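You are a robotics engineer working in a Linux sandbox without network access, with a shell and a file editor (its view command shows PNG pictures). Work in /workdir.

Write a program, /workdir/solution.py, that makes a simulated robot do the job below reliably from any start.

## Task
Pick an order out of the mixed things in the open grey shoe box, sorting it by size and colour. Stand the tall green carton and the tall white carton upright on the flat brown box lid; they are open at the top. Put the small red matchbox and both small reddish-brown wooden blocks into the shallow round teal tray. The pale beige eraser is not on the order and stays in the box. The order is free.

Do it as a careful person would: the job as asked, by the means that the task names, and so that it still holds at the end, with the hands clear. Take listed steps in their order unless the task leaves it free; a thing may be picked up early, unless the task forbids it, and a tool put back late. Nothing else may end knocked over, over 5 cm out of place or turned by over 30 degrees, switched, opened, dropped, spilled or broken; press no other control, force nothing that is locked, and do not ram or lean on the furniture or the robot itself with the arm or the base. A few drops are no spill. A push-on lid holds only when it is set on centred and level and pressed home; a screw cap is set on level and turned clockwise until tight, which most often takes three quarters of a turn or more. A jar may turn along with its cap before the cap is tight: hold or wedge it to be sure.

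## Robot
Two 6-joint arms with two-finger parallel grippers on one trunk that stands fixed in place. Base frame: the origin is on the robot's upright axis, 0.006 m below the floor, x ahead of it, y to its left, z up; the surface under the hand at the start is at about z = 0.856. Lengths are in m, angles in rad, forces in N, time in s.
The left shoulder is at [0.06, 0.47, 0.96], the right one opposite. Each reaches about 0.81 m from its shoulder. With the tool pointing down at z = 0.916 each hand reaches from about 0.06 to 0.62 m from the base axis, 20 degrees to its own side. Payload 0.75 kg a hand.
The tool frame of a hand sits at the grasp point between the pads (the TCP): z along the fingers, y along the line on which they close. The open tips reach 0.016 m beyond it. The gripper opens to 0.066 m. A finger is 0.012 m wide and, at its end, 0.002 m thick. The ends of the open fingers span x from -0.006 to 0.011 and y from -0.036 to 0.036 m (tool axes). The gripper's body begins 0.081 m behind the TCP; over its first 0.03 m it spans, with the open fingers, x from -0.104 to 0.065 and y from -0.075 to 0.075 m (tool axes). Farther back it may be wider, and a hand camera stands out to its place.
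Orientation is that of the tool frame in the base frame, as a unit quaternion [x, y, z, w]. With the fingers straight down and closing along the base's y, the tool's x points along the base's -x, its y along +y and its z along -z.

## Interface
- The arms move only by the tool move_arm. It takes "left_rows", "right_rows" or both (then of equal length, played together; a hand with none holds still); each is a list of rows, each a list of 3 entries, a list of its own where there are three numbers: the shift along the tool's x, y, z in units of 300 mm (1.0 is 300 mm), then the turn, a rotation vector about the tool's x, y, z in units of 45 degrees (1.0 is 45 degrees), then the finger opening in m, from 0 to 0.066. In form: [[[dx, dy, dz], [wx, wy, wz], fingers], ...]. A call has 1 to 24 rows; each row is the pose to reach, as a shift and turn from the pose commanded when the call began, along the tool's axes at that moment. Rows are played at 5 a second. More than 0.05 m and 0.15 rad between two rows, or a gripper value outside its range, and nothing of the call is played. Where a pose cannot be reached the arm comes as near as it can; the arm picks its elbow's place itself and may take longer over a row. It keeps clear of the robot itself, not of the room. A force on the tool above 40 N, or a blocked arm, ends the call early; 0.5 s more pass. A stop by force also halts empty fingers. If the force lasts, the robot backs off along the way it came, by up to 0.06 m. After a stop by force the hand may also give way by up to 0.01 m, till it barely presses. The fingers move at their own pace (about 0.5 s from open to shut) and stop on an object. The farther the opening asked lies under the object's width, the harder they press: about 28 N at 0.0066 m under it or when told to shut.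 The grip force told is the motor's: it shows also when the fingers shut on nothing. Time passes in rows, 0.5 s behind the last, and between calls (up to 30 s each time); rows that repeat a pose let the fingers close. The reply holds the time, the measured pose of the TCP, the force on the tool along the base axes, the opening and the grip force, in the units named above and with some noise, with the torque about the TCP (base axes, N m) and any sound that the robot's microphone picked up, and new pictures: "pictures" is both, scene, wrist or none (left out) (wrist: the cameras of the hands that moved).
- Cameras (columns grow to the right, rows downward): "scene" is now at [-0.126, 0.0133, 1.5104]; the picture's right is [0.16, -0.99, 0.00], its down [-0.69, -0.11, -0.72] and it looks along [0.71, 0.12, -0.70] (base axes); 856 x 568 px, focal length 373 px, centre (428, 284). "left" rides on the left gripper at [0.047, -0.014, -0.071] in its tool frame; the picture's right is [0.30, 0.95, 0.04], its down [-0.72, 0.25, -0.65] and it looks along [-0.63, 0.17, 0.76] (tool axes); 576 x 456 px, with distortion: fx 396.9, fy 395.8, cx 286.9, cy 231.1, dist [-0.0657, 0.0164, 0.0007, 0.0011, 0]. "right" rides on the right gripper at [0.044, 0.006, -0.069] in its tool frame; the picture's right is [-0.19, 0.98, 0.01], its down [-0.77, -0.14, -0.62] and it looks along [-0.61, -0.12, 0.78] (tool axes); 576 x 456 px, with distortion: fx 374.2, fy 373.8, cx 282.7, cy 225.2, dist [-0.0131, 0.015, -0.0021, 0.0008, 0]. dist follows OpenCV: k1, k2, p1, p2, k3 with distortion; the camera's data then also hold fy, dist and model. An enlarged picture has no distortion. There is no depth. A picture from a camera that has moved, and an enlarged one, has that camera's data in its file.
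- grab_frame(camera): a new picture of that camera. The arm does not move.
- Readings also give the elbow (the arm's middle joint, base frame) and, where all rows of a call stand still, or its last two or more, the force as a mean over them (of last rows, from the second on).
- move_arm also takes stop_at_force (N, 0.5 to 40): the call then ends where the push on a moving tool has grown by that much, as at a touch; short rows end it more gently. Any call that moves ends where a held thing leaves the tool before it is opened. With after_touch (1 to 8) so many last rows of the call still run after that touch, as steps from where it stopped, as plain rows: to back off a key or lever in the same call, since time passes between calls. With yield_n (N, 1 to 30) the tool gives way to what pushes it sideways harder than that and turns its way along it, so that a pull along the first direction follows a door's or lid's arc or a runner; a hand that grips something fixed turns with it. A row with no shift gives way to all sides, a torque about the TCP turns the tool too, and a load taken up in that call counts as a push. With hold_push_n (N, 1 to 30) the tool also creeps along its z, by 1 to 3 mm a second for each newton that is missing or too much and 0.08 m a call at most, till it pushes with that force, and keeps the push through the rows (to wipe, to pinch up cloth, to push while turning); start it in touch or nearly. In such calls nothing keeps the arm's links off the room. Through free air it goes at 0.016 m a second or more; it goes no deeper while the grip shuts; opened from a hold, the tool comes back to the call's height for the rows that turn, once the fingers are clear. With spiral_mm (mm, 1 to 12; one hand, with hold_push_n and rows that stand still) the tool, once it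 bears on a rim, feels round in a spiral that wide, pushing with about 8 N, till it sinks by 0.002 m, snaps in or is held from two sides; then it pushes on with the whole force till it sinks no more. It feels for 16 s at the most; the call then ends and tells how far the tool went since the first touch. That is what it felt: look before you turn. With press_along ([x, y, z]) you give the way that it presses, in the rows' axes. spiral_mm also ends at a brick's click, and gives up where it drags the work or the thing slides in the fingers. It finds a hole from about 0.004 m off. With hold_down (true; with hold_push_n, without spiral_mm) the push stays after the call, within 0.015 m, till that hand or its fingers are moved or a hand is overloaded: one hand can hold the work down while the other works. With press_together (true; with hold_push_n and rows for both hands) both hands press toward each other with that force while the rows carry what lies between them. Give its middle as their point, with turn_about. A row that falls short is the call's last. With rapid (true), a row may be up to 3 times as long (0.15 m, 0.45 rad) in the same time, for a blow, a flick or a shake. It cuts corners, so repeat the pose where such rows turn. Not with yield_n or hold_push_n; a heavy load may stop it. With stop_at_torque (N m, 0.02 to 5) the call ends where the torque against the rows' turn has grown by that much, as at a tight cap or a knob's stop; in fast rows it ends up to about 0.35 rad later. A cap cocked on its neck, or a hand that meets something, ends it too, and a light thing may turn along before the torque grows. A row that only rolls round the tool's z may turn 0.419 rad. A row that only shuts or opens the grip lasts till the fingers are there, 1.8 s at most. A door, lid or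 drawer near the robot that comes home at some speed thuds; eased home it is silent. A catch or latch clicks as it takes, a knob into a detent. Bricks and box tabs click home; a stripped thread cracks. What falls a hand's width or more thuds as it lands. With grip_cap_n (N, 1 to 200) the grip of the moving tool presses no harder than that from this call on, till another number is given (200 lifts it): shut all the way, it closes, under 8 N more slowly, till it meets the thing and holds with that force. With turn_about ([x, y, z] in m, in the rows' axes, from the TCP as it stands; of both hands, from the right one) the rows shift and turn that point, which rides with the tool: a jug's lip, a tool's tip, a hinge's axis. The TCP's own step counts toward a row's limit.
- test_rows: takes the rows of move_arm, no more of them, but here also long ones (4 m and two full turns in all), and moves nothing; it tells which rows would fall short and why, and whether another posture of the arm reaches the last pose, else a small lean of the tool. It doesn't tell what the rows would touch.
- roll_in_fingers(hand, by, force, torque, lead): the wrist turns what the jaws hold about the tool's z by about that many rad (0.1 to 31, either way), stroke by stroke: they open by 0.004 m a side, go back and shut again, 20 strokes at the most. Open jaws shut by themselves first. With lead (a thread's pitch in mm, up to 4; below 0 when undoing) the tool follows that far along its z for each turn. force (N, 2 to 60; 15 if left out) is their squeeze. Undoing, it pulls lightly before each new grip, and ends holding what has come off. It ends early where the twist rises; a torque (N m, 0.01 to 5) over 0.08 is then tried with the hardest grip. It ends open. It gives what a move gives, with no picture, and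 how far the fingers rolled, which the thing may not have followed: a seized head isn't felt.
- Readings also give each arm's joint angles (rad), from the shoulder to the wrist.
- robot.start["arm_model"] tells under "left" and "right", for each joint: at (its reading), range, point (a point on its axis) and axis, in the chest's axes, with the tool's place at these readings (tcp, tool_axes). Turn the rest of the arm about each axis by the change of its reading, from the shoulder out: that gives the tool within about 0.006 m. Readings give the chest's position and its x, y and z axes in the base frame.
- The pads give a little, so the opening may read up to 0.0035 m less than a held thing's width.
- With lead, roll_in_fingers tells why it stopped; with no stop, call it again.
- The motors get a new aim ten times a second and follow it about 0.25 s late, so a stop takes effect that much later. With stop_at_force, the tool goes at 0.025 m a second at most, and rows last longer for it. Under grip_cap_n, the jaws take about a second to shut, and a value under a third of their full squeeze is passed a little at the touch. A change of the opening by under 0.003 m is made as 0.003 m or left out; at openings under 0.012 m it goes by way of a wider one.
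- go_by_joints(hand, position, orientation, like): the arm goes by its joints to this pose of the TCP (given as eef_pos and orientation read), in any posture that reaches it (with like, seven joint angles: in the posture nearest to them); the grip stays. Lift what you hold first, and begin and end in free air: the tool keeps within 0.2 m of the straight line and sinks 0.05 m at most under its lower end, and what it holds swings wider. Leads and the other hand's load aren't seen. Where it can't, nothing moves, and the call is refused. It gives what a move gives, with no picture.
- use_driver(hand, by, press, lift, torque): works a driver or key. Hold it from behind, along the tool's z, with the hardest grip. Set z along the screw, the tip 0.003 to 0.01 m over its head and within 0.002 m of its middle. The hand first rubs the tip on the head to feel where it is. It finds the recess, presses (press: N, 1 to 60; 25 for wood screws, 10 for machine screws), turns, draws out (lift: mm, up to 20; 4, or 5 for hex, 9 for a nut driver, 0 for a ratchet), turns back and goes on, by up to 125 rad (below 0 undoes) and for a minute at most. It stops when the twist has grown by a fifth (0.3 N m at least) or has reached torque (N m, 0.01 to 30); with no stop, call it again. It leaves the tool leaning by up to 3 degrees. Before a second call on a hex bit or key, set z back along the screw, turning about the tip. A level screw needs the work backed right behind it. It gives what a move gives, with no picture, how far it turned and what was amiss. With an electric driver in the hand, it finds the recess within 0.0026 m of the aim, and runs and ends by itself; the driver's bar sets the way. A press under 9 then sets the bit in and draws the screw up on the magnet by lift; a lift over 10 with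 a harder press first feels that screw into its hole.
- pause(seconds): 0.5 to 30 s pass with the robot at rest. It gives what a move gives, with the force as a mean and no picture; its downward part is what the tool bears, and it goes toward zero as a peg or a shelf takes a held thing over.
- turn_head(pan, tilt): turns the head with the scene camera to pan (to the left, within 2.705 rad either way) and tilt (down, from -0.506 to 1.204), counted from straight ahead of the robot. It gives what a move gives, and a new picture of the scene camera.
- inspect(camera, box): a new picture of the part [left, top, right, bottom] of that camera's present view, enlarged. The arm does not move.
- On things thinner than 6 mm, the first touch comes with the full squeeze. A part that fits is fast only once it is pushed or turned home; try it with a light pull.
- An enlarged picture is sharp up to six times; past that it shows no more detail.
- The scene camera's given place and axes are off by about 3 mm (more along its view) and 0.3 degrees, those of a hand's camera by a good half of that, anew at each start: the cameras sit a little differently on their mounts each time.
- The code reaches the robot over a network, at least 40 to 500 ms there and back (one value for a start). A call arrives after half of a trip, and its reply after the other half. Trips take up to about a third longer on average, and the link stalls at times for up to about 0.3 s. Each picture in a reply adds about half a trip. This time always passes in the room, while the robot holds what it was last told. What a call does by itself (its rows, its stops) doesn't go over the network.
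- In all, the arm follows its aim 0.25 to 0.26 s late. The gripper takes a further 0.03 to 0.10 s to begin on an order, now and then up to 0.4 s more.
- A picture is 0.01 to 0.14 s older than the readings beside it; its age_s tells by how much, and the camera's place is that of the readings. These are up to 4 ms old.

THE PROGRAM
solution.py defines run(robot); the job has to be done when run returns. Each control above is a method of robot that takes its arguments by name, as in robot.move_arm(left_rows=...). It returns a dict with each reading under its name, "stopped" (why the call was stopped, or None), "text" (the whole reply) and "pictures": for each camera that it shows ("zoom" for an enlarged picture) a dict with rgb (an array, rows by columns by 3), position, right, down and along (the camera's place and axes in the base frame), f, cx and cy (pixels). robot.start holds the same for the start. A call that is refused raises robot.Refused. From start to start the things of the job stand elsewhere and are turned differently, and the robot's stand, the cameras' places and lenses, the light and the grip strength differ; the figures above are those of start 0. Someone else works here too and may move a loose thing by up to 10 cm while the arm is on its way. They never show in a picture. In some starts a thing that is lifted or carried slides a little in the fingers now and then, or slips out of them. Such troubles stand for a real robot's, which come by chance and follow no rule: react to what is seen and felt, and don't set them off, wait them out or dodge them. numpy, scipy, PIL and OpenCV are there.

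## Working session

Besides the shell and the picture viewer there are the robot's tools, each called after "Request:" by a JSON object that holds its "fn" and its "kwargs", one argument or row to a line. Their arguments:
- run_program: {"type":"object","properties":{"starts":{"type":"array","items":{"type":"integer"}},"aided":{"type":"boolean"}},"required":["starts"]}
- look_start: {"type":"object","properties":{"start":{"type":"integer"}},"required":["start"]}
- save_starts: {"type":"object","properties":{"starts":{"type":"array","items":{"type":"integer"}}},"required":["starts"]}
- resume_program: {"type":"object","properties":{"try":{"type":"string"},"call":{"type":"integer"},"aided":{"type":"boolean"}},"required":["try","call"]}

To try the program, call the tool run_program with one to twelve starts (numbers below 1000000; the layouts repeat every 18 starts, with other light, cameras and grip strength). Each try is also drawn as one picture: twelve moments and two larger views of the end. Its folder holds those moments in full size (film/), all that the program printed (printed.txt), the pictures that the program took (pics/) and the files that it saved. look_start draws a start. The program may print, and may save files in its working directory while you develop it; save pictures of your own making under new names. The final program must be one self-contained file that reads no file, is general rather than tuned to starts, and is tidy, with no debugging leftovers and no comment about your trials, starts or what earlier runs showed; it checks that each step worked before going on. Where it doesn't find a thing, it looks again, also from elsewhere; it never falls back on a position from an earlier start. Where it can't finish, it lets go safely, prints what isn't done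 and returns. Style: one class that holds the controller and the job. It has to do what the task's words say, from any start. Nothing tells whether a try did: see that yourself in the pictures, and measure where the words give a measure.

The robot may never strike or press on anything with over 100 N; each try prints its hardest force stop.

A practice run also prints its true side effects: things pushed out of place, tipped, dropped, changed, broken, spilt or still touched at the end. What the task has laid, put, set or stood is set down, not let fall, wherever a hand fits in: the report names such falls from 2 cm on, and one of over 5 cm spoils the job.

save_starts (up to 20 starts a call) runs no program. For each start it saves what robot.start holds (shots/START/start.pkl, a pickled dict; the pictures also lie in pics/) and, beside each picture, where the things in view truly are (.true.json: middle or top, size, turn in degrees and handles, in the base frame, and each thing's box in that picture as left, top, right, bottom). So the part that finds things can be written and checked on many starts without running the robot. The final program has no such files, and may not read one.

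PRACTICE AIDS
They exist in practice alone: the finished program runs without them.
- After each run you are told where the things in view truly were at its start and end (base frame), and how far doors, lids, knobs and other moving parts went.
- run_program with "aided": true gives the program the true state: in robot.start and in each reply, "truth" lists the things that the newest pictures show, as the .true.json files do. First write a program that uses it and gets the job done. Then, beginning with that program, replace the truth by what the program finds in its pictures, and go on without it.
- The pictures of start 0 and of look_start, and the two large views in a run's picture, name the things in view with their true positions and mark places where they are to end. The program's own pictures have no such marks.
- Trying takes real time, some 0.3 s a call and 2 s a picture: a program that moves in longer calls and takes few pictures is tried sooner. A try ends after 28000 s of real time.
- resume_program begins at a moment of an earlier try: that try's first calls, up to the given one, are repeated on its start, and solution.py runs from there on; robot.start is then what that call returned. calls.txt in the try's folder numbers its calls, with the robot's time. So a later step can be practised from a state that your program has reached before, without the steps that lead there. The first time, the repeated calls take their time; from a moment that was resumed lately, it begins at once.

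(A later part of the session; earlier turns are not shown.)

Request:
{"fn": "run_program", "kwargs": {
  "starts": [1016,2006,2012,2015,2024,2030,2033,2001,2004,2009,2013,2014]
}}

```text
start 1016: the program ran to its end; ended at 447 s after 196 calls; force stops 0; side effects: none; picture: runs/023_start1016/film.png
truly, at the start (base frame, m): pasta box middle [0.42, 0.125, 0.952], turned -13.0 degrees; box lid middle [0.442, 0.354, 0.864], turned -94.0 degrees; fragrant rice box middle [0.414, 0.048, 0.929], turned 160.0 degrees; matchbox middle [0.355, -0.018, 0.857], turned 78.0 degrees; teal lid top [0.397, -0.364, 0.85], turned -175.0 degrees; cedar block middle [0.412, -0.036, 0.86], turned -158.0 degrees; cedar block middle [0.484, -0.017, 0.86], turned 123.0 degrees; shoe box middle [0.41, 0.01, 0.906], turned -96.0 degrees; suede eraser middle [0.443, -0.114, 0.86], turned -96.0 degrees; left table drawer middle [0.485, 0.182, 0.746], slid to 0.0 (shut 0.0, open 0.32); tub lid middle [0.397, -0.364, 0.857], turned -175.0 degrees; left sneaker's shoelace middle [0.689, 0.066, 0.874]; lace end middle [0.686, -0.095, 0.903]
truly, at the end (base frame, m): pasta box middle [0.447, 0.408, 0.983], turned 17.0 degrees; box lid middle [0.443, 0.354, 0.864], turned -94.0 degrees; fragrant rice box middle [0.44, 0.268, 0.959], turned 175.0 degrees; matchbox middle [0.373, -0.324, 0.857], turned 78.0 degrees; teal lid top [0.398, -0.364, 0.85], turned -176.0 degrees; cedar block middle [0.445, -0.361, 0.86], turned -127.0 degrees; cedar block middle [0.377, -0.392, 0.86], turned 157.0 degrees; tub lid middle [0.398, -0.364, 0.857], turned -176.0 degrees; serving spoon middle [0.573, -0.369, 0.913], turned -94.0 degrees; mesh scourer middle [0.571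, -0.495, 0.891]; steel bowl middle [0.654, -0.403, 0.972], turned -96.0 degrees; right table drawer middle [0.427, -0.417, 0.746], slid to 0.0 (shut 0.0, open 0.32); plastic salad plate middle [0.718, -0.452, 0.962], turned -96.0 degrees
truly, parts that move: left table drawer slides from 0 (shut) to 320 (open) mm: 0 at the start, 0 to 0 on the way, 0 at the end; right table drawer slides from 0 (shut) to 320 (open) mm: 0 at the start, 0 to 0 on the way, 0 at the end; shoe tongue turns from 0 (shut) to 60 (open) degrees: -1.1 at the start, -1.1 to 0.1 on the way, -1.1 at the end; shoe tongue turns from 0 (shut) to 60 (open) degrees: 0.1 at the start, 0.1 to 0.1 on the way, 0.1 at the end; shoe tongue turns from 0 (shut) to 60 (open) degrees: 0 at the start, 0 to 0 on the way, 0 at the end; left eyelet flap turns from 0 (shut) to 95 (open) degrees: -0.6 at the start, -0.6 to -0.6 on the way, -0.6 at the end; right eyelet flap turns from 0 (shut) to 95 (open) degrees: -0.4 at the start, -0.4 to -0.4 on the way, -0.4 at the end; shoe tongue turns from 0 (shut) to 60 (open) degrees: -1.1 at the start, -1.1 to -1.1 on the way, -1.1 at the end
[196] The order is complete.

start 2006: the program ran to its end; ended at 776 s after 287 calls; force stops 1, the hardest at 40 N; side effects: pantry rice box tipped; brown shoe box/cap on the floor; pantry rice box broken; spilled 10 ml or g; shoe box was pushed out of place; brown shoe box/cap was pushed out of place; picture: runs/023_start2006/film.png
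truly, at the start (base frame, m): pasta box middle [0.42, 0.125, 0.952], turned -13.0 degrees; box lid middle [0.442, 0.354, 0.864], turned -94.0 degrees; fragrant rice box middle [0.414, 0.048, 0.929], turned 160.0 degrees; matchbox middle [0.355, -0.018, 0.857], turned 78.0 degrees; teal lid top [0.397, -0.364, 0.85], turned -175.0 degrees; cedar block middle [0.412, -0.036, 0.86], turned -158.0 degrees; cedar block middle [0.484, -0.017, 0.86], turned 123.0 degrees; shoe box middle [0.41, 0.01, 0.906], turned -96.0 degrees; suede eraser middle [0.443, -0.114, 0.86], turned -96.0 degrees; tub lid middle [0.397, -0.364, 0.857], turned -175.0 degrees; lace end middle [0.686, -0.095, 0.903]
truly, at the end (base frame, m): pasta box middle [0.443, 0.111, 1.004], turned -7.0 degrees; fragrant rice box middle [0.435, 0.158, 0.887], turned -171.0 degrees; teal lid top [0.397, -0.364, 0.85], turned -175.0 degrees; cedar block middle [0.473, 0.19, 0.86], turned -140.0 degrees; cedar block middle [0.538, 0.23, 0.86], turned 141.0 degrees; tub lid middle [0.397, -0.364, 0.857], turned -175.0 degrees; serving spoon middle [0.573, -0.369, 0.913], turned -94.0 degrees; mesh scourer middle [0.571, -0.495, 0.891]; steel bowl middle [0.654, -0.403, 0.972], turned -96.0 degrees; shoe box middle [0.457, 0.231, 0.906], turned -77.0 degrees; fork middle [0.602, -0.346, 0.868], turned 85.0 degrees; plastic salad plate middle [0.718, -0.452, 0.962], turned -96.0 degrees; right table drawer middle [0.427, -0.417, 0.746], slid to 0.0 (shut 0.0, open 0.32)
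truly, parts that move: right table drawer slides from 0 (shut) to 320 (open) mm: 0 at the start, 0 to 0 on the way, 0 at the end; shoe tongue turns from 0 (shut) to 60 (open) degrees: -1.1 at the start, -1.1 to 0.1 on the way, 0.1 at the end; left table drawer slides from 0 (shut) to 320 (open) mm: 0 at the start, 0 to 0 on the way, 0 at the end; right eyelet flap turns from 0 (shut) to 95 (open) degrees: -0.4 at the start, -0.4 to -0.4 on the way, -0.4 at the end
[59] Setback: the left arm stopped: stopped in row 17 (left hand): the force on the tool passed its limi
[68] Setback: nothing is found that a hand can take to the lid
[75] Setback: nothing is found that a hand can take to the lid
[82] Setback: nothing is found that a hand can take to the lid
[89] Setback: nothing is found that a hand can take to the lid
[103] Setback: the right hand's camera does not make out the box
[119] Setback: the right hand's camera does not make out the box
[135] Setback: the right hand's camera does not make out the box
[151] Setback: the right hand's camera does not make out the box
[167] Setback: the right hand's camera does not make out the box
[176] Setback: nothing is found that a hand can take to the lid
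[183] Setback: nothing is found that a hand can take to the lid
[190] Setback: nothing is found that a hand can take to the lid
[197] Setback: nothing is found that a hand can take to the lid
[204] Setback: nothing is found that a hand can take to the lid
[218] Setback: the right hand's camera does not make out the box
[234] Setback: the right hand's camera does not make out the box
[250] Setback: the right hand's camera does not make out the box
[266] Setback: the right hand's camera does not make out the box
[282] Setback: the right hand's camera does not make out the box
[287] Not done: the green carton is not seen on the lid; the white carton is not seen on the lid

start 2012: the program ran to its end; ended at 497 s after 228 calls; force stops 0; side effects: none; picture: runs/023_start2012/film.png
truly, at the start (base frame, m): pasta box middle [0.36, -0.016, 0.945], turned 167.0 degrees; box lid middle [0.384, 0.204, 0.863], turned -95.0 degrees; fragrant rice box middle [0.372, -0.099, 0.933], turned -2.0 degrees; matchbox middle [0.301, -0.163, 0.856], turned 72.0 degrees; teal lid top [0.327, -0.551, 0.849], turned 13.0 degrees; cedar block middle [0.436, -0.176, 0.859], turned -5.0 degrees; cedar block middle [0.374, -0.18, 0.859], turned -117.0 degrees; suede eraser middle [0.396, -0.262, 0.859], turned -94.0 degrees; shoe box middle [0.361, -0.138, 0.905], turned -95.0 degrees; tub lid middle [0.327, -0.551, 0.855], turned 13.0 degrees; drinking glass middle [0.62, -0.427, 0.9], turned -95.0 degrees; serving spoon middle [0.531, -0.515, 0.911], turned -92.0 degrees; lace end middle [0.639, -0.239, 0.901]; shoe tongue middle [0.665, -0.222, 0.938], turned to -1.1 degrees (shut 0.0, open 60.0); wooden stirring paddle middle [0.62, -0.476, 0.911],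 turned -94.0 degrees; left table drawer middle [0.433, 0.034, 0.744], slid to 0.0 (shut 0.0, open 0.32)
truly, at the end (base frame, m): pasta box middle [0.392, 0.259, 0.976], turned 167.0 degrees; box lid middle [0.384, 0.204, 0.863], turned -95.0 degrees; fragrant rice box middle [0.378, 0.145, 0.964], turned -2.0 degrees; matchbox middle [0.301, -0.512, 0.856], turned 42.0 degrees; teal lid top [0.327, -0.551, 0.849], turned 13.0 degrees; cedar block middle [0.314, -0.58, 0.86], turned 27.0 degrees; cedar block middle [0.365, -0.546, 0.86], turned -130.0 degrees; serving spoon middle [0.531, -0.515, 0.911], turned -92.0 degrees; tub lid middle [0.327, -0.551, 0.855], turned 13.0 degrees; steel bowl middle [0.613, -0.548, 0.971], turned -94.0 degrees; mesh scourer middle [0.532, -0.641, 0.89]; suede eraser middle [0.397, -0.262, 0.859], turned -95.0 degrees; drinking glass middle [0.62, -0.427, 0.9], turned -95.0 degrees; wooden stirring paddle middle [0.62, -0.476, 0.911], turned -94.0 degrees; plastic salad plate middle [0.678, -0.595, 0.961], turned -94.0 degrees; plastic dinner plate middle [0.706, -0.597, 0.973], turned -94.0 degrees
truly, parts that move: shoe tongue turns from 0 (shut) to 60 (open) degrees: -1.1 at the start, -1.1 to 0.1 on the way, -1.1 at the end; left table drawer slides from 0 (shut) to 320 (open) mm: 0 at the start, 0 to 0 on the way, 0 at the end; shoe tongue turns from 0 (shut) to 60 (open) degrees: -1.1 at the start, -1.1 to -1.1 on the way, -1.1 at the end; shoe tongue turns from 0 (shut) to 60 (open) degrees: -1.1 at the start, -1.1 to -1.1 on the way, -1.1 at the end; right eyelet flap turns from 0 (shut) to 95 (open) degrees: -0.4 at the start, -0.4 to -0.4 on the way, -0.4 at the end; shoe tongue turns from 0 (shut) to 60 (open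) degrees: -0.3 at the start, -0.3 to -0.3 on the way, -0.3 at the end; shoe tongue turns from 0 (shut) to 60 (open) degrees: 0.1 at the start, 0.1 to 0.1 on the way, 0.1 at the end; shoe tongue turns from 0 (shut) to 60 (open) degrees: 0 at the start, 0 to 0 on the way, 0 at the end
[228] The order is complete.

start 2015: the program ran to its end; ended at 618 s after 270 calls; force stops 0; side effects: none; picture: runs/023_start2015/film.png
truly, at the start (base frame, m): pasta box middle [0.347, -0.057, 0.956], turned -20.0 degrees; box lid middle [0.349, 0.164, 0.872], turned -92.0 degrees; fragrant rice box middle [0.349, -0.139, 0.95], turned 178.0 degrees; teal lid top [0.327, -0.471, 0.858], turned -112.0 degrees; cedar block middle [0.409, -0.224, 0.869], turned 70.0 degrees; cedar block middle [0.346, -0.211, 0.869], turned -150.0 degrees; suede eraser middle [0.383, -0.293, 0.868], turned -92.0 degrees; shoe box middle [0.342, -0.171, 0.915], turned -92.0 degrees; tub lid middle [0.327, -0.471, 0.865], turned -112.0 degrees; lace end middle [0.624, -0.259, 0.911]; shoe tongue middle [0.65, -0.241, 0.948], turned to -1.1 degrees (shut 0.0, open 60.0); drinking glass middle [0.614, -0.448, 0.91], turned -92.0 degrees; left table drawer middle [0.407, 0.005, 0.754], slid to 0.0 (shut 0.0, open 0.32); serving spoon middle [0.529, -0.54, 0.921], turned -90.0 degrees; wooden stirring paddle middle [0.616, -0.497, 0.92], turned -92.0 degrees; lace end middle [0.684, -0.325, 0.911]
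truly, at the end (base frame, m): pasta box middle [0.349, 0.22, 0.987], turned -3.0 degrees; box lid middle [0.35, 0.164, 0.872], turned -92.0 degrees; fragrant rice box middle [0.348, 0.111, 0.981], turned -137.0 degrees; matchbox middle [0.306, -0.436, 0.865], turned -121.0 degrees; teal lid top [0.328, -0.471, 0.858], turned -112.0 degrees; cedar block middle [0.306, -0.508, 0.869], turned 41.0 degrees; cedar block middle [0.373, -0.469, 0.869], turned -135.0 degrees; tub lid middle [0.328, -0.471, 0.865], turned -112.0 degrees; serving spoon middle [0.529, -0.54, 0.921], turned -90.0 degrees; steel bowl middle [0.611, -0.569, 0.981], turned -92.0 degrees; suede eraser middle [0.385, -0.301, 0.868], turned -92.0 degrees; plastic tumbler middle [0.613, -0.569, 0.937], turned -92.0 degrees; table spoon middle [0.544, -0.522, 0.878], turned -93.0 degrees; fork middle [0.556, -0.515, 0.876], turned 89.0 degrees; drinking glass middle [0.614, -0.448, 0.91], turned -92.0 degrees; wooden stirring paddle middle [0.616, -0.497, 0.92], turned -92.0 degrees
truly, parts that move: shoe tongue turns from 0 (shut) to 60 (open) degrees: -1.1 at the start, -1.1 to 0.1 on the way, -1.1 at the end; left table drawer slides from 0 (shut) to 320 (open) mm: 0 at the start, 0 to 0 on the way, 0 at the end; shoe tongue turns from 0 (shut) to 60 (open) degrees: -1.1 at the start, -1.1 to -1.1 on the way, -1.1 at the end; shoe tongue turns from 0 (shut) to 60 (open) degrees: -1.1 at the start, -1.1 to -1.1 on the way, -1.1 at the end; right table drawer slides from 0 (shut) to 320 (open) mm: 0 at the start, 0 to 0 on the way, 0 at the end; shoe tongue turns from 0 (shut) to 60 (open) degrees: 0.1 at the start, 0.1 to 0.1 on the way, 0.1 at the end; shoe tongue turns from 0 (shut) to 60 (open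) degrees: 0 at the start, 0 to 0 on the way, 0 at the end; right eyelet flap turns from 0 (shut) to 95 (open) degrees: -0.4 at the start, -0.4 to -0.4 on the way, -0.4 at the end
[41] Setback: move_arm was refused: row 1 steps farther than a row can; nothing moved
[62] Setback: the green carton has slipped out of the fingers
[66] Setback: the left arm stopped: stopped in row 8 (left hand): the held thing left the tool; the comm
[68] Setback: the green carton is not where it was
[228] Setback: the fingers have missed the block
[269] The order is complete.

start 2024: the program ran to its end; ended at 440 s after 193 calls; force stops 0; side effects: none; picture: runs/023_start2024/film.png
truly, at the start (base frame, m): pasta box middle [0.42, 0.125, 0.952], turned -13.0 degrees; box lid middle [0.442, 0.354, 0.864], turned -94.0 degrees; fragrant rice box middle [0.414, 0.048, 0.929], turned 160.0 degrees; matchbox middle [0.355, -0.018, 0.857], turned 78.0 degrees; teal lid top [0.397, -0.364, 0.85], turned -175.0 degrees; cedar block middle [0.412, -0.036, 0.86], turned -158.0 degrees; cedar block middle [0.484, -0.017, 0.86], turned 123.0 degrees; shoe box middle [0.41, 0.01, 0.906], turned -96.0 degrees; suede eraser middle [0.443, -0.114, 0.86], turned -96.0 degrees; left table drawer middle [0.485, 0.182, 0.746], slid to 0.0 (shut 0.0, open 0.32); tub lid middle [0.397, -0.364, 0.857], turned -175.0 degrees; left sneaker's shoelace middle [0.689, 0.066, 0.874]
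truly, at the end (base frame, m): pasta box middle [0.448, 0.409, 0.983], turned 17.0 degrees; box lid middle [0.443, 0.354, 0.864], turned -94.0 degrees; fragrant rice box middle [0.441, 0.267, 0.959], turned 175.0 degrees; matchbox middle [0.379, -0.326, 0.857], turned 78.0 degrees; teal lid top [0.4, -0.363, 0.85], turned -175.0 degrees; cedar block middle [0.446, -0.361, 0.86], turned -126.0 degrees; cedar block middle [0.391, -0.394, 0.86], turned 135.0 degrees; serving spoon middle [0.573, -0.369, 0.913], turned -94.0 degrees; tub lid middle [0.4, -0.363, 0.857], turned -175.0 degrees; mesh scourer middle [0.571, -0.495, 0.891]; steel bowl middle [0.654, -0.403, 0.972], turned -96.0 degrees; plastic salad plate middle [0.718, -0.452, 0.962], turned -96.0 degrees
truly, parts that move: left table drawer slides from 0 (shut) to 320 (open) mm: 0 at the start, 0 to 0 on the way, 0 at the end; right table drawer slides from 0 (shut) to 320 (open) mm: 0 at the start, 0 to 0 on the way, 0 at the end; shoe tongue turns from 0 (shut) to 60 (open) degrees: -1.1 at the start, -1.1 to 0.1 on the way, -1.1 at the end; right eyelet flap turns from 0 (shut) to 95 (open) degrees: -0.4 at the start, -0.4 to -0.4 on the way, -0.4 at the end; shoe tongue turns from 0 (shut) to 60 (open) degrees: 0.1 at the start, 0.1 to 0.1 on the way, 0.1 at the end; shoe tongue turns from 0 (shut) to 60 (open) degrees: 0 at the start, 0 to 0 on the way, 0 at the end; left eyelet flap turns from 0 (shut) to 95 (open) degrees: -0.6 at the start, -0.6 to -0.6 on the way, -0.6 at the end; shoe tongue turns from 0 (shut) to 60 (open) degrees: -1.1 at the start, -1.1 to -1.1 on the way, -1.1 at the end
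[193] The order is complete.

start 2030: the program ran to its end; ended at 626 s after 245 calls; force stops 1, the hardest at 40 N; side effects: pantry rice box tipped; brown shoe box/cap on the floor; shoe box was pushed out of place; brown shoe box/cap was pushed out of place; something was spilt; picture: runs/023_start2030/film.png
truly, at the start (base frame, m): pasta box middle [0.36, -0.016, 0.945], turned 167.0 degrees; box lid middle [0.384, 0.204, 0.863], turned -95.0 degrees; fragrant rice box middle [0.372, -0.099, 0.933], turned -2.0 degrees; matchbox middle [0.301, -0.163, 0.856], turned 72.0 degrees; teal lid top [0.327, -0.551, 0.849], turned 13.0 degrees; cedar block middle [0.436, -0.176, 0.859], turned -5.0 degrees; cedar block middle [0.374, -0.18, 0.859], turned -117.0 degrees; suede eraser middle [0.396, -0.262, 0.859], turned -94.0 degrees; shoe box middle [0.361, -0.138, 0.905], turned -95.0 degrees; lace end middle [0.639, -0.239, 0.901]; shoe tongue middle [0.665, -0.222, 0.938], turned to -1.1 degrees (shut 0.0, open 60.0); left table drawer middle [0.433, 0.034, 0.744], slid to 0.0 (shut 0.0, open 0.32); tub lid middle [0.327, -0.551, 0.855], turned 13.0 degrees; drinking glass middle [0.62, -0.427, 0.9], turned -95.0 degrees; serving spoon middle [0.531, -0.515, 0.911], turned -92.0 degrees; left sneaker's shoelace middle [0.62, -0.075, 0.873]
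truly, at the end (base frame, m): 
truly, parts that move: shoe tongue turns from 0 (shut) to 60 (open) degrees: -1.1 at the start, -1.1 to -1.1 on the way, -1.1 at the end; left table drawer slides from 0 (shut) to 320 (open) mm: 0 at the start, 0 to 0 on the way, 0 at the end
[47] Setback: the left arm stopped: stopped in row 17 (left hand): the force on the tool passed its limi
[56] Setback: nothing is found that a hand can take to the lid
[63] Setback: nothing is found that a hand can take to the lid
[70] Setback: nothing is found that a hand can take to the lid
[77] Setback: nothing is found that a hand can take to the lid
[90] Setback: the right hand's camera does not make out the box
[103] Setback: the right hand's camera does not make out the box
[116] Setback: the right hand's camera does not make out the box
[129] Setback: the right hand's camera does not make out the box
[142] Setback: the right hand's camera does not make out the box
[149] Setback: nothing is found that a hand can take to the lid
[156] Setback: nothing is found that a hand can take to the lid
[163] Setback: nothing is found that a hand can take to the lid
[170] Setback: nothing is found that a hand can take to the lid
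[177] Setback: nothing is found that a hand can take to the lid
[190] Setback: the right hand's camera does not make out the box
[203] Setback: the right hand's camera does not make out the box
[216] Setback: the right hand's camera does not make out the box
[229] Setback: the right hand's camera does not make out the box
[242] Setback: the right hand's camera does not make out the box
[245] Not done: the white carton is not seen on the lid; only 0 of the 3 small things are seen i

start 2033: the program ran to its end; ended at 709 s after 234 calls; force stops 0; side effects: none; picture: runs/023_start2033/film.png
truly, at the start (base frame, m): pasta box middle [0.347, -0.057, 0.956], turned -20.0 degrees; box lid middle [0.349, 0.164, 0.872], turned -92.0 degrees; fragrant rice box middle [0.349, -0.139, 0.95], turned 178.0 degrees; teal lid top [0.327, -0.471, 0.858], turned -112.0 degrees; cedar block middle [0.409, -0.224, 0.869], turned 70.0 degrees; cedar block middle [0.346, -0.211, 0.869], turned -150.0 degrees; suede eraser middle [0.383, -0.293, 0.868], turned -92.0 degrees; shoe box middle [0.342, -0.171, 0.915], turned -92.0 degrees; tub lid middle [0.327, -0.471, 0.865], turned -112.0 degrees; drinking glass middle [0.614, -0.448, 0.91], turned -92.0 degrees; lace end middle [0.624, -0.259, 0.911]; shoe tongue middle [0.65, -0.241, 0.948], turned to -1.1 degrees (shut 0.0, open 60.0); serving spoon middle [0.529, -0.54, 0.921], turned -90.0 degrees; wooden stirring paddle middle [0.616, -0.497, 0.92], turned -92.0 degrees; steel bowl middle [0.611, -0.569, 0.981], turned -92.0 degrees; lace end middle [0.682, -0.368, 0.911]
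truly, at the end (base frame, m): pasta box middle [0.32, 0.106, 0.987], turned 55.0 degrees; box lid middle [0.349, 0.164, 0.872], turned -92.0 degrees; fragrant rice box middle [0.347, -0.138, 0.95], turned 179.0 degrees; matchbox middle [0.309, -0.51, 0.865], turned -90.0 degrees; teal lid top [0.329, -0.47, 0.858], turned -112.0 degrees; cedar block middle [0.308, -0.434, 0.869], turned 83.0 degrees; cedar block middle [0.378, -0.469, 0.869], turned -143.0 degrees; tub lid middle [0.329, -0.47, 0.865], turned -112.0 degrees; serving spoon middle [0.529, -0.54, 0.921], turned -90.0 degrees; steel bowl middle [0.611, -0.569, 0.981], turned -92.0 degrees; suede eraser middle [0.382, -0.291, 0.868], turned -91.0 degrees; table spoon middle [0.544, -0.522, 0.878], turned -93.0 degrees; fork middle [0.556, -0.515, 0.876], turned 89.0 degrees; plastic tumbler middle [0.613, -0.569, 0.937], turned -92.0 degrees; drinking glass middle [0.614, -0.448, 0.91], turned -92.0 degrees; wooden stirring paddle middle [0.616, -0.497, 0.92], turned -92.0 degrees
truly, parts that move: shoe tongue turns from 0 (shut) to 60 (open) degrees: -1.1 at the start, -1.1 to 0.1 on the way, -1.1 at the end; shoe tongue turns from 0 (shut) to 60 (open) degrees: -1.1 at the start, -1.1 to -1.1 on the way, -1.1 at the end; shoe tongue turns from 0 (shut) to 60 (open) degrees: -1.1 at the start, -1.1 to -1.1 on the way, -1.1 at the end; left table drawer slides from 0 (shut) to 320 (open) mm: 0 at the start, 0 to 0 on the way, 0 at the end; right eyelet flap turns from 0 (shut) to 95 (open) degrees: -0.4 at the start, -0.4 to -0.4 on the way, -0.4 at the end; shoe tongue turns from 0 (shut) to 60 (open) degrees: 0.1 at the start, 0.1 to 0.1 on the way, 0.1 at the end; shoe tongue turns from 0 (shut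) to 60 (open) degrees: 0 at the start, 0 to 0 on the way, 0 at the end; left eyelet flap turns from 0 (shut) to 95 (open) degrees: -0.5 at the start, -0.5 to -0.5 on the way, -0.5 at the end
[40] Setback: move_arm was refused: row 1 steps farther than a row can; nothing moved
[84] Setback: nothing is found that a hand can take to the lid
[85] Setback: nothing is found that a hand can take to the lid
[86] Setback: nothing is found that a hand can take to the lid
[87] Setback: nothing is found that a hand can take to the lid
[94] Setback: the block is not where it was
[226] Setback: nothing is found that a hand can take to the lid
[227] Setback: nothing is found that a hand can take to the lid
[228] Setback: nothing is found that a hand can take to the lid
[229] Setback: nothing is found that a hand can take to the lid
[230] Setback: nothing is found that a hand can take to the lid
[233] Not done: the white carton is not seen on the lid.

start 2001: the program ran to its end; ended at 516 s after 235 calls; force stops 0; side effects: none; picture: runs/023_start2001/film.png
truly, at the start (base frame, m): pasta box middle [0.373, -0.012, 0.962], turned 167.0 degrees; box lid middle [0.397, 0.206, 0.875], turned -95.0 degrees; fragrant rice box middle [0.363, -0.098, 0.947], turned 165.0 degrees; matchbox middle [0.381, -0.192, 0.868], turned -11.0 degrees; teal lid top [0.338, -0.46, 0.861], turned -51.0 degrees; cedar block middle [0.445, -0.167, 0.87], turned -83.0 degrees; cedar block middle [0.316, -0.175, 0.87], turned -105.0 degrees; suede eraser middle [0.412, -0.253, 0.871], turned -93.0 degrees; shoe box middle [0.374, -0.131, 0.917], turned -93.0 degrees; tub lid middle [0.338, -0.46, 0.867], turned -51.0 degrees; lace end middle [0.654, -0.225, 0.913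]; shoe tongue middle [0.68, -0.206, 0.951], turned to -1.1 degrees (shut 0.0, open 60.0); left table drawer middle [0.442, 0.044, 0.757], slid to 0.0 (shut 0.0, open 0.32); drinking glass middle [0.64, -0.413, 0.912], turned -93.0 degrees; serving spoon middle [0.553, -0.503, 0.923], turned -91.0 degrees; wooden stirring paddle middle [0.641, -0.462, 0.923], turned -93.0 degrees
truly, at the end (base frame, m): pasta box middle [0.403, 0.262, 0.993], turned 166.0 degrees; box lid middle [0.397, 0.206, 0.875], turned -95.0 degrees; fragrant rice box middle [0.395, 0.148, 0.978], turned 180.0 degrees; matchbox middle [0.384, -0.461, 0.868], turned -26.0 degrees; teal lid top [0.339, -0.46, 0.861], turned -51.0 degrees; cedar block middle [0.324, -0.498, 0.87], turned -68.0 degrees; cedar block middle [0.323, -0.424, 0.87], turned -109.0 degrees; tub lid middle [0.339, -0.46, 0.867], turned -51.0 degrees; serving spoon middle [0.553, -0.503, 0.923], turned -91.0 degrees; steel bowl middle [0.635, -0.534, 0.983], turned -93.0 degrees; table spoon middle [0.569, -0.485, 0.88], turned -94.0 degrees; suede eraser middle [0.413, -0.251, 0.871], turned -93.0 degrees; mesh scourer middle [0.556, -0.629, 0.902]; fork middle [0.581, -0.479, 0.879], turned 88.0 degrees; drinking glass middle [0.64, -0.413, 0.912], turned -93.0 degrees; wooden stirring paddle middle [0.641, -0.462, 0.923], turned -93.0 degrees
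truly, parts that move: shoe tongue turns from 0 (shut) to 60 (open) degrees: -1.1 at the start, -1.1 to 0.1 on the way, -1.1 at the end; left table drawer slides from 0 (shut) to 320 (open) mm: 0 at the start, 0 to 0 on the way, 0 at the end; right table drawer slides from 0 (shut) to 320 (open) mm: 0 at the start, 0 to 0 on the way, 0 at the end; right eyelet flap turns from 0 (shut) to 95 (open) degrees: -0.4 at the start, -0.4 to -0.4 on the way, -0.4 at the end; shoe tongue turns from 0 (shut) to 60 (open) degrees: -1.1 at the start, -1.1 to -1.1 on the way, -1.1 at the end; shoe tongue turns from 0 (shut) to 60 (open) degrees: -0.3 at the start, -0.3 to -0.3 on the way, -0.3 at the end; shoe tongue turns from 0 (shut) to 60 (open) degrees: -1.1 at the start, -1.1 to -1.1 on the way, -1.1 at the end; shoe tongue turns from 0 (shut) to 60 (open) degrees: 0 at the start, 0 to 0 on the way, 0 at the end
[164] Setback: the block is not where it was
[235] The order is complete.

start 2004: the program ran to its end; ended at 610 s after 233 calls; force stops 0; side effects: none; picture: runs/023_start2004/film.png
truly, at the start (base frame, m): pasta box middle [0.368, 0.021, 0.944], turned -168.0 degrees; box lid middle [0.344, 0.24, 0.869], turned -84.0 degrees; fragrant rice box middle [0.388, -0.058, 0.935], turned -172.0 degrees; matchbox middle [0.334, -0.138, 0.862], turned 96.0 degrees; teal lid top [0.436, -0.455, 0.855], turned -5.0 degrees; cedar block middle [0.46, -0.113, 0.866], turned -80.0 degrees; cedar block middle [0.393, -0.131, 0.866], turned 156.0 degrees; shoe box middle [0.384, -0.092, 0.912], turned -84.0 degrees; suede eraser middle [0.442, -0.207, 0.865], turned -84.0 degrees; tub lid middle [0.436, -0.455, 0.862], turned -5.0 degrees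; left table drawer middle [0.424, 0.091, 0.751], slid to 0.0 (shut 0.0, open 0.32); left sneaker's shoelace middle [0.633, 0.032, 0.88]; serving spoon middle [0.62, -0.431, 0.918], turned -82.0 degrees; drinking glass middle [0.692, -0.328, 0.907], turned -84.0 degrees; lace end middle [0.676, -0.14, 0.908]; steel bowl middle [0.706, -0.448, 0.978], turned -84.0 degrees
truly, at the end (base frame, m): pasta box middle [0.344, 0.293, 0.975], turned -168.0 degrees; box lid middle [0.344, 0.24, 0.869], turned -84.0 degrees; fragrant rice box middle [0.355, 0.187, 0.966], turned -157.0 degrees; matchbox middle [0.421, -0.419, 0.862], turned 36.0 degrees; teal lid top [0.438, -0.455, 0.855], turned -5.0 degrees; cedar block middle [0.419, -0.486, 0.866], turned -79.0 degrees; cedar block middle [0.483, -0.451, 0.866], turned 155.0 degrees; tub lid middle [0.438, -0.455, 0.862], turned -5.0 degrees; serving spoon middle [0.62, -0.431, 0.918], turned -82.0 degrees; suede eraser middle [0.442, -0.217, 0.865], turned -84.0 degrees; steel bowl middle [0.706, -0.448, 0.978], turned -84.0 degrees; lace end middle [0.673, 0.422, 0.924]; mesh scourer middle [0.644, -0.555, 0.897]; shoe tongue middle [0.707, 0.404, 0.978], turned to 0.1 degrees (shut 0.0, open 60.0); table spoon middle [0.633, -0.411, 0.875], turned -85.0 degrees; lace end middle [0.682, 0.376, 0.923]
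truly, parts that move: left table drawer slides from 0 (shut) to 320 (open) mm: 0 at the start, 0 to 0 on the way, 0 at the end; shoe tongue turns from 0 (shut) to 60 (open) degrees: 0.1 at the start, -1.1 to 0.1 on the way, 0.1 at the end; left eyelet flap turns from 0 (shut) to 95 (open) degrees: -0.5 at the start, -0.5 to -0.5 on the way, -0.5 at the end; right eyelet flap turns from 0 (shut) to 95 (open) degrees: -0.4 at the start, -0.4 to -0.4 on the way, -0.4 at the end; shoe tongue turns from 0 (shut) to 60 (open) degrees: 0.1 at the start, 0.1 to 0.1 on the way, 0.1 at the end; shoe tongue turns from 0 (shut) to 60 (open) degrees: 0 at the start, 0 to 0 on the way, 0 at the end; shoe tongue turns from 0 (shut) to 60 (open) degrees: -1.1 at the start, -1.1 to -1.1 on the way, -1.1 at the end; shoe tongue turns from 0 (shut) to 60 (open) degrees: -0.3 at the start, -0.3 to -0.3 on the way, -0.3 at the end
[233] The order is complete.

start 2009: the program ran to its end; ended at 529 s after 238 calls; force stops 0; side effects: none; picture: runs/023_start2009/film.png
truly, at the start (base frame, m): pasta box middle [0.368, -0.018, 0.948], turned 2.0 degrees; box lid middle [0.354, 0.204, 0.871], turned -86.0 degrees; fragrant rice box middle [0.394, -0.1, 0.945], turned -160.0 degrees; matchbox middle [0.331, -0.193, 0.864], turned -82.0 degrees; teal lid top [0.364, -0.43, 0.857], turned 88.0 degrees; cedar block middle [0.446, -0.173, 0.868], turned 165.0 degrees; cedar block middle [0.38, -0.181, 0.868], turned -95.0 degrees; tub lid middle [0.364, -0.43, 0.864], turned 88.0 degrees; suede eraser middle [0.436, -0.247, 0.867], turned -86.0 degrees; shoe box middle [0.383, -0.13, 0.913], turned -86.0 degrees; left table drawer middle [0.429, 0.051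, 0.753], slid to 0.0 (shut 0.0, open 0.32); serving spoon middle [0.607, -0.477, 0.92], turned -84.0 degrees; drinking glass middle [0.682, -0.377, 0.908], turned -86.0 degrees; left sneaker's shoelace middle [0.633, -0.028, 0.882]; lace end middle [0.673, -0.188, 0.91]; steel bowl middle [0.693, -0.497, 0.979], turned -86.0 degrees
truly, at the end (base frame, m): pasta box middle [0.35, 0.259, 0.978], turned 2.0 degrees; box lid middle [0.354, 0.204, 0.871], turned -86.0 degrees; fragrant rice box middle [0.361, 0.148, 0.976], turned -175.0 degrees; matchbox middle [0.348, -0.468, 0.864], turned 144.0 degrees; teal lid top [0.365, -0.43, 0.857], turned 88.0 degrees; cedar block middle [0.35, -0.396, 0.868], turned 166.0 degrees; cedar block middle [0.409, -0.433, 0.868], turned -110.0 degrees; tub lid middle [0.365, -0.43, 0.864], turned 88.0 degrees; serving spoon middle [0.607, -0.477, 0.92], turned -84.0 degrees; suede eraser middle [0.438, -0.25, 0.867], turned -86.0 degrees; steel bowl middle [0.693, -0.497, 0.979], turned -86.0 degrees; mesh scourer middle [0.626, -0.602, 0.898]; plastic tumbler middle [0.695, -0.497, 0.936], turned -86.0 degrees; lace end middle [0.689, 0.374, 0.925]
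truly, parts that move: left table drawer slides from 0 (shut) to 320 (open) mm: 0 at the start, 0 to 0 on the way, 0 at the end; shoe tongue turns from 0 (shut) to 60 (open) degrees: -1.1 at the start, -1.1 to 0.1 on the way, -1.1 at the end; right eyelet flap turns from 0 (shut) to 95 (open) degrees: -0.6 at the start, -0.6 to -0.6 on the way, -0.6 at the end; shoe tongue turns from 0 (shut) to 60 (open) degrees: -1.1 at the start, -1.1 to -1.1 on the way, -1.1 at the end; shoe tongue turns from 0 (shut) to 60 (open) degrees: -0.3 at the start, -0.3 to -0.3 on the way, -0.3 at the end; shoe tongue turns from 0 (shut) to 60 (open) degrees: 0.1 at the start, 0.1 to 0.1 on the way, 0.1 at the end; shoe tongue turns from 0 (shut) to 60 (open) degrees: 0 at the start, 0 to 0 on the way, 0 at the end; left eyelet flap turns from 0 (shut) to 95 (open) degrees: -0.6 at the start, -0.6 to -0.6 on the way, -0.6 at the end
[163] Setback: the block is not where it was
[238] The order is complete.

start 2013: the program ran to its end; ended at 521 s after 202 calls; force stops 0; side effects: none; picture: runs/023_start2013/film.png
truly, at the start (base frame, m): pasta box middle [0.406, 0.18, 0.957], turned -171.0 degrees; box lid middle [0.378, 0.394, 0.868], turned -87.0 degrees; fragrant rice box middle [0.4, 0.098, 0.943], turned 5.0 degrees; matchbox middle [0.35, 0.017, 0.861], turned 93.0 degrees; teal lid top [0.436, -0.362, 0.854], turned -115.0 degrees; cedar block middle [0.461, 0.022, 0.863], turned -68.0 degrees; cedar block middle [0.403, 0.026, 0.863], turned -84.0 degrees; shoe box middle [0.403, 0.06, 0.91], turned -87.0 degrees; tub lid middle [0.436, -0.362, 0.86], turned -115.0 degrees; left table drawer middle [0.451, 0.242, 0.75], slid to 0.0 (shut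 0.0, open 0.32); suede eraser middle [0.455, -0.057, 0.864], turned -87.0 degrees; left sneaker's shoelace middle [0.663, 0.145, 0.878]; serving spoon middle [0.623, -0.289, 0.916], turned -85.0 degrees; mesh scourer middle [0.641, -0.414, 0.895]; right eyelet flap middle [0.749, 0.228, 0.917], turned to -0.4 degrees (shut 0.0, open 95.0); left eyelet flap middle [0.749, 0.265, 0.917], turned to -0.6 degrees (shut 0.0, open 95.0)
truly, at the end (base frame, m): pasta box middle [0.375, 0.453, 0.988], turned -156.0 degrees; box lid middle [0.378, 0.394, 0.868], turned -87.0 degrees; fragrant rice box middle [0.383, 0.335, 0.974], turned 19.0 degrees; matchbox middle [0.419, -0.398, 0.861], turned -27.0 degrees; teal lid top [0.439, -0.361, 0.854], turned -114.0 degrees; cedar block middle [0.425, -0.325, 0.863], turned -84.0 degrees; cedar block middle [0.484, -0.362, 0.863], turned -113.0 degrees; tub lid middle [0.439, -0.361, 0.86], turned -114.0 degrees; serving spoon middle [0.623, -0.289, 0.916], turned -85.0 degrees; mesh scourer middle [0.641, -0.414, 0.895]
truly, parts that move: left table drawer slides from 0 (shut) to 320 (open) mm: 0 at the start, 0 to 0 on the way, 0 at the end; right eyelet flap turns from 0 (shut) to 95 (open) degrees: -0.4 at the start, -0.4 to -0.4 on the way, -0.4 at the end; left eyelet flap turns from 0 (shut) to 95 (open) degrees: -0.6 at the start, -0.6 to -0.6 on the way, -0.6 at the end; shoe tongue turns from 0 (shut) to 60 (open) degrees: -1.1 at the start, -1.1 to 0.1 on the way, -1.1 at the end; shoe tongue turns from 0 (shut) to 60 (open) degrees: -1.1 at the start, -1.1 to -1.1 on the way, -1.1 at the end; shoe tongue turns from 0 (shut) to 60 (open) degrees: -0.3 at the start, -0.3 to -0.3 on the way, -0.3 at the end;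 shoe tongue turns from 0 (shut) to 60 (open) degrees: 0.1 at the start, 0.1 to 0.1 on the way, 0.1 at the end; shoe tongue turns from 0 (shut) to 60 (open) degrees: 0 at the start, 0 to 0 on the way, 0 at the end
[90] Setback: the block is not where it was
[202] The order is complete.

start 2014: the program ran to its end; ended at 1457 s after 425 calls; force stops 1, the hardest at 44 N; side effects: pantry rice box tipped; pantry pasta box tipped; brown shoe box/cap on the floor; brown shoe box/cap was pushed out of place; shoe box was pushed out of place; something was spilt; picture: runs/023_start2014/film.png
truly, at the start (base frame, m): pasta box middle [0.402, 0.031, 0.942], turned 177.0 degrees; box lid middle [0.375, 0.246, 0.866], turned -87.0 degrees; fragrant rice box middle [0.405, -0.05, 0.933], turned -165.0 degrees; matchbox middle [0.471, -0.133, 0.859], turned -8.0 degrees; teal lid top [0.423, -0.427, 0.852], turned -108.0 degrees; cedar block middle [0.41, -0.144, 0.863], turned -72.0 degrees; cedar block middle [0.348, -0.155, 0.863], turned -87.0 degrees; shoe box middle [0.4, -0.088, 0.908], turned -87.0 degrees; suede eraser middle [0.453, -0.206, 0.862], turned -87.0 degrees; tub lid middle [0.423, -0.427, 0.859], turned -108.0 degrees; left table drawer middle [0.448, 0.093, 0.748], slid to 0.0 (shut 0.0, open 0.32); left sneaker's shoelace middle [0.667, 0.013, 0.876]
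truly, at the end (base frame, m): pasta box middle [0.444, 0.059, 0.956], turned -174.0 degrees; fragrant rice box middle [0.43, 0.22, 0.884], turned -175.0 degrees; teal lid top [0.423, -0.427, 0.852], turned -108.0 degrees; cedar block middle [0.4, 0.114, 0.863], turned -70.0 degrees; cedar block middle [0.344, 0.085, 0.863], turned -84.0 degrees; tub lid middle [0.423, -0.427, 0.859], turned -108.0 degrees; serving spoon middle [0.621, -0.438, 0.915], turned -85.0 degrees; steel bowl middle [0.706, -0.459, 0.974], turned -87.0 degrees; mesh scourer middle [0.639, -0.562, 0.893]; shoe box middle [0.393, 0.153, 0.908], turned -84.0 degrees
truly, parts that move: left table drawer slides from 0 (shut) to 320 (open) mm: 0 at the start, 0 to 0 on the way, 0 at the end; shoe tongue turns from 0 (shut) to 60 (open) degrees: -1.1 at the start, -1.1 to 0.1 on the way, -1.1 at the end; right eyelet flap turns from 0 (shut) to 95 (open) degrees: -0.4 at the start, -0.4 to -0.4 on the way, -0.4 at the end; shoe tongue turns from 0 (shut) to 60 (open) degrees: -1.1 at the start, -1.1 to -1.1 on the way, -1.1 at the end; shoe tongue turns from 0 (shut) to 60 (open) degrees: -0.2 at the start, -0.2 to -0.2 on the way, -0.2 at the end; left eyelet flap turns from 0 (shut) to 95 (open) degrees: -0.6 at the start, -0.6 to -0.6 on the way, -0.6 at the end; shoe tongue turns from 0 (shut) to 60 (open) degrees: 0 at the start, 0 to 0 on the way, 0 at the end; shoe tongue turns from 0 (shut) to 60 (open) degrees: 0.1 at the start, 0.1 to 0.1 on the way, 0.1 at the end
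[43] Setback: the left arm stopped: stopped in row 17 (left hand): the force on the tool passed its limi
[56] Setback: nothing is found that a hand can take to the lid
[67] Setback: nothing is found that a hand can take to the lid
[78] Setback: nothing is found that a hand can take to the lid
[89] Setback: nothing is found that a hand can take to the lid
[103] Setback: the right hand's camera does not make out the box
[119] Setback: the right hand's camera does not make out the box
[135] Setback: the right hand's camera does not make out the box
[169] Setback: nothing is found that a hand can take to the tray
[202] Setback: nothing is found that a hand can take to the tray
[213] Setback: nothing is found that a hand can take to the lid
[222] Setback: nothing is found that a hand can take to the lid
[231] Setback: nothing is found that a hand can take to the lid
[240] Setback: nothing is found that a hand can take to the lid
[249] Setback: nothing is found that a hand can take to the lid
[283] Setback: nothing is found that a hand can take to the tray
[318] Setback: nothing is found that a hand can take to the tray
[353] Setback: nothing is found that a hand can take to the tray
[387] Setback: nothing is found that a hand can take to the tray
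[422] Setback: nothing is found that a hand can take to the tray
[425] Not done: the green carton is not seen on the lid; the white carton is not seen on the lid
```

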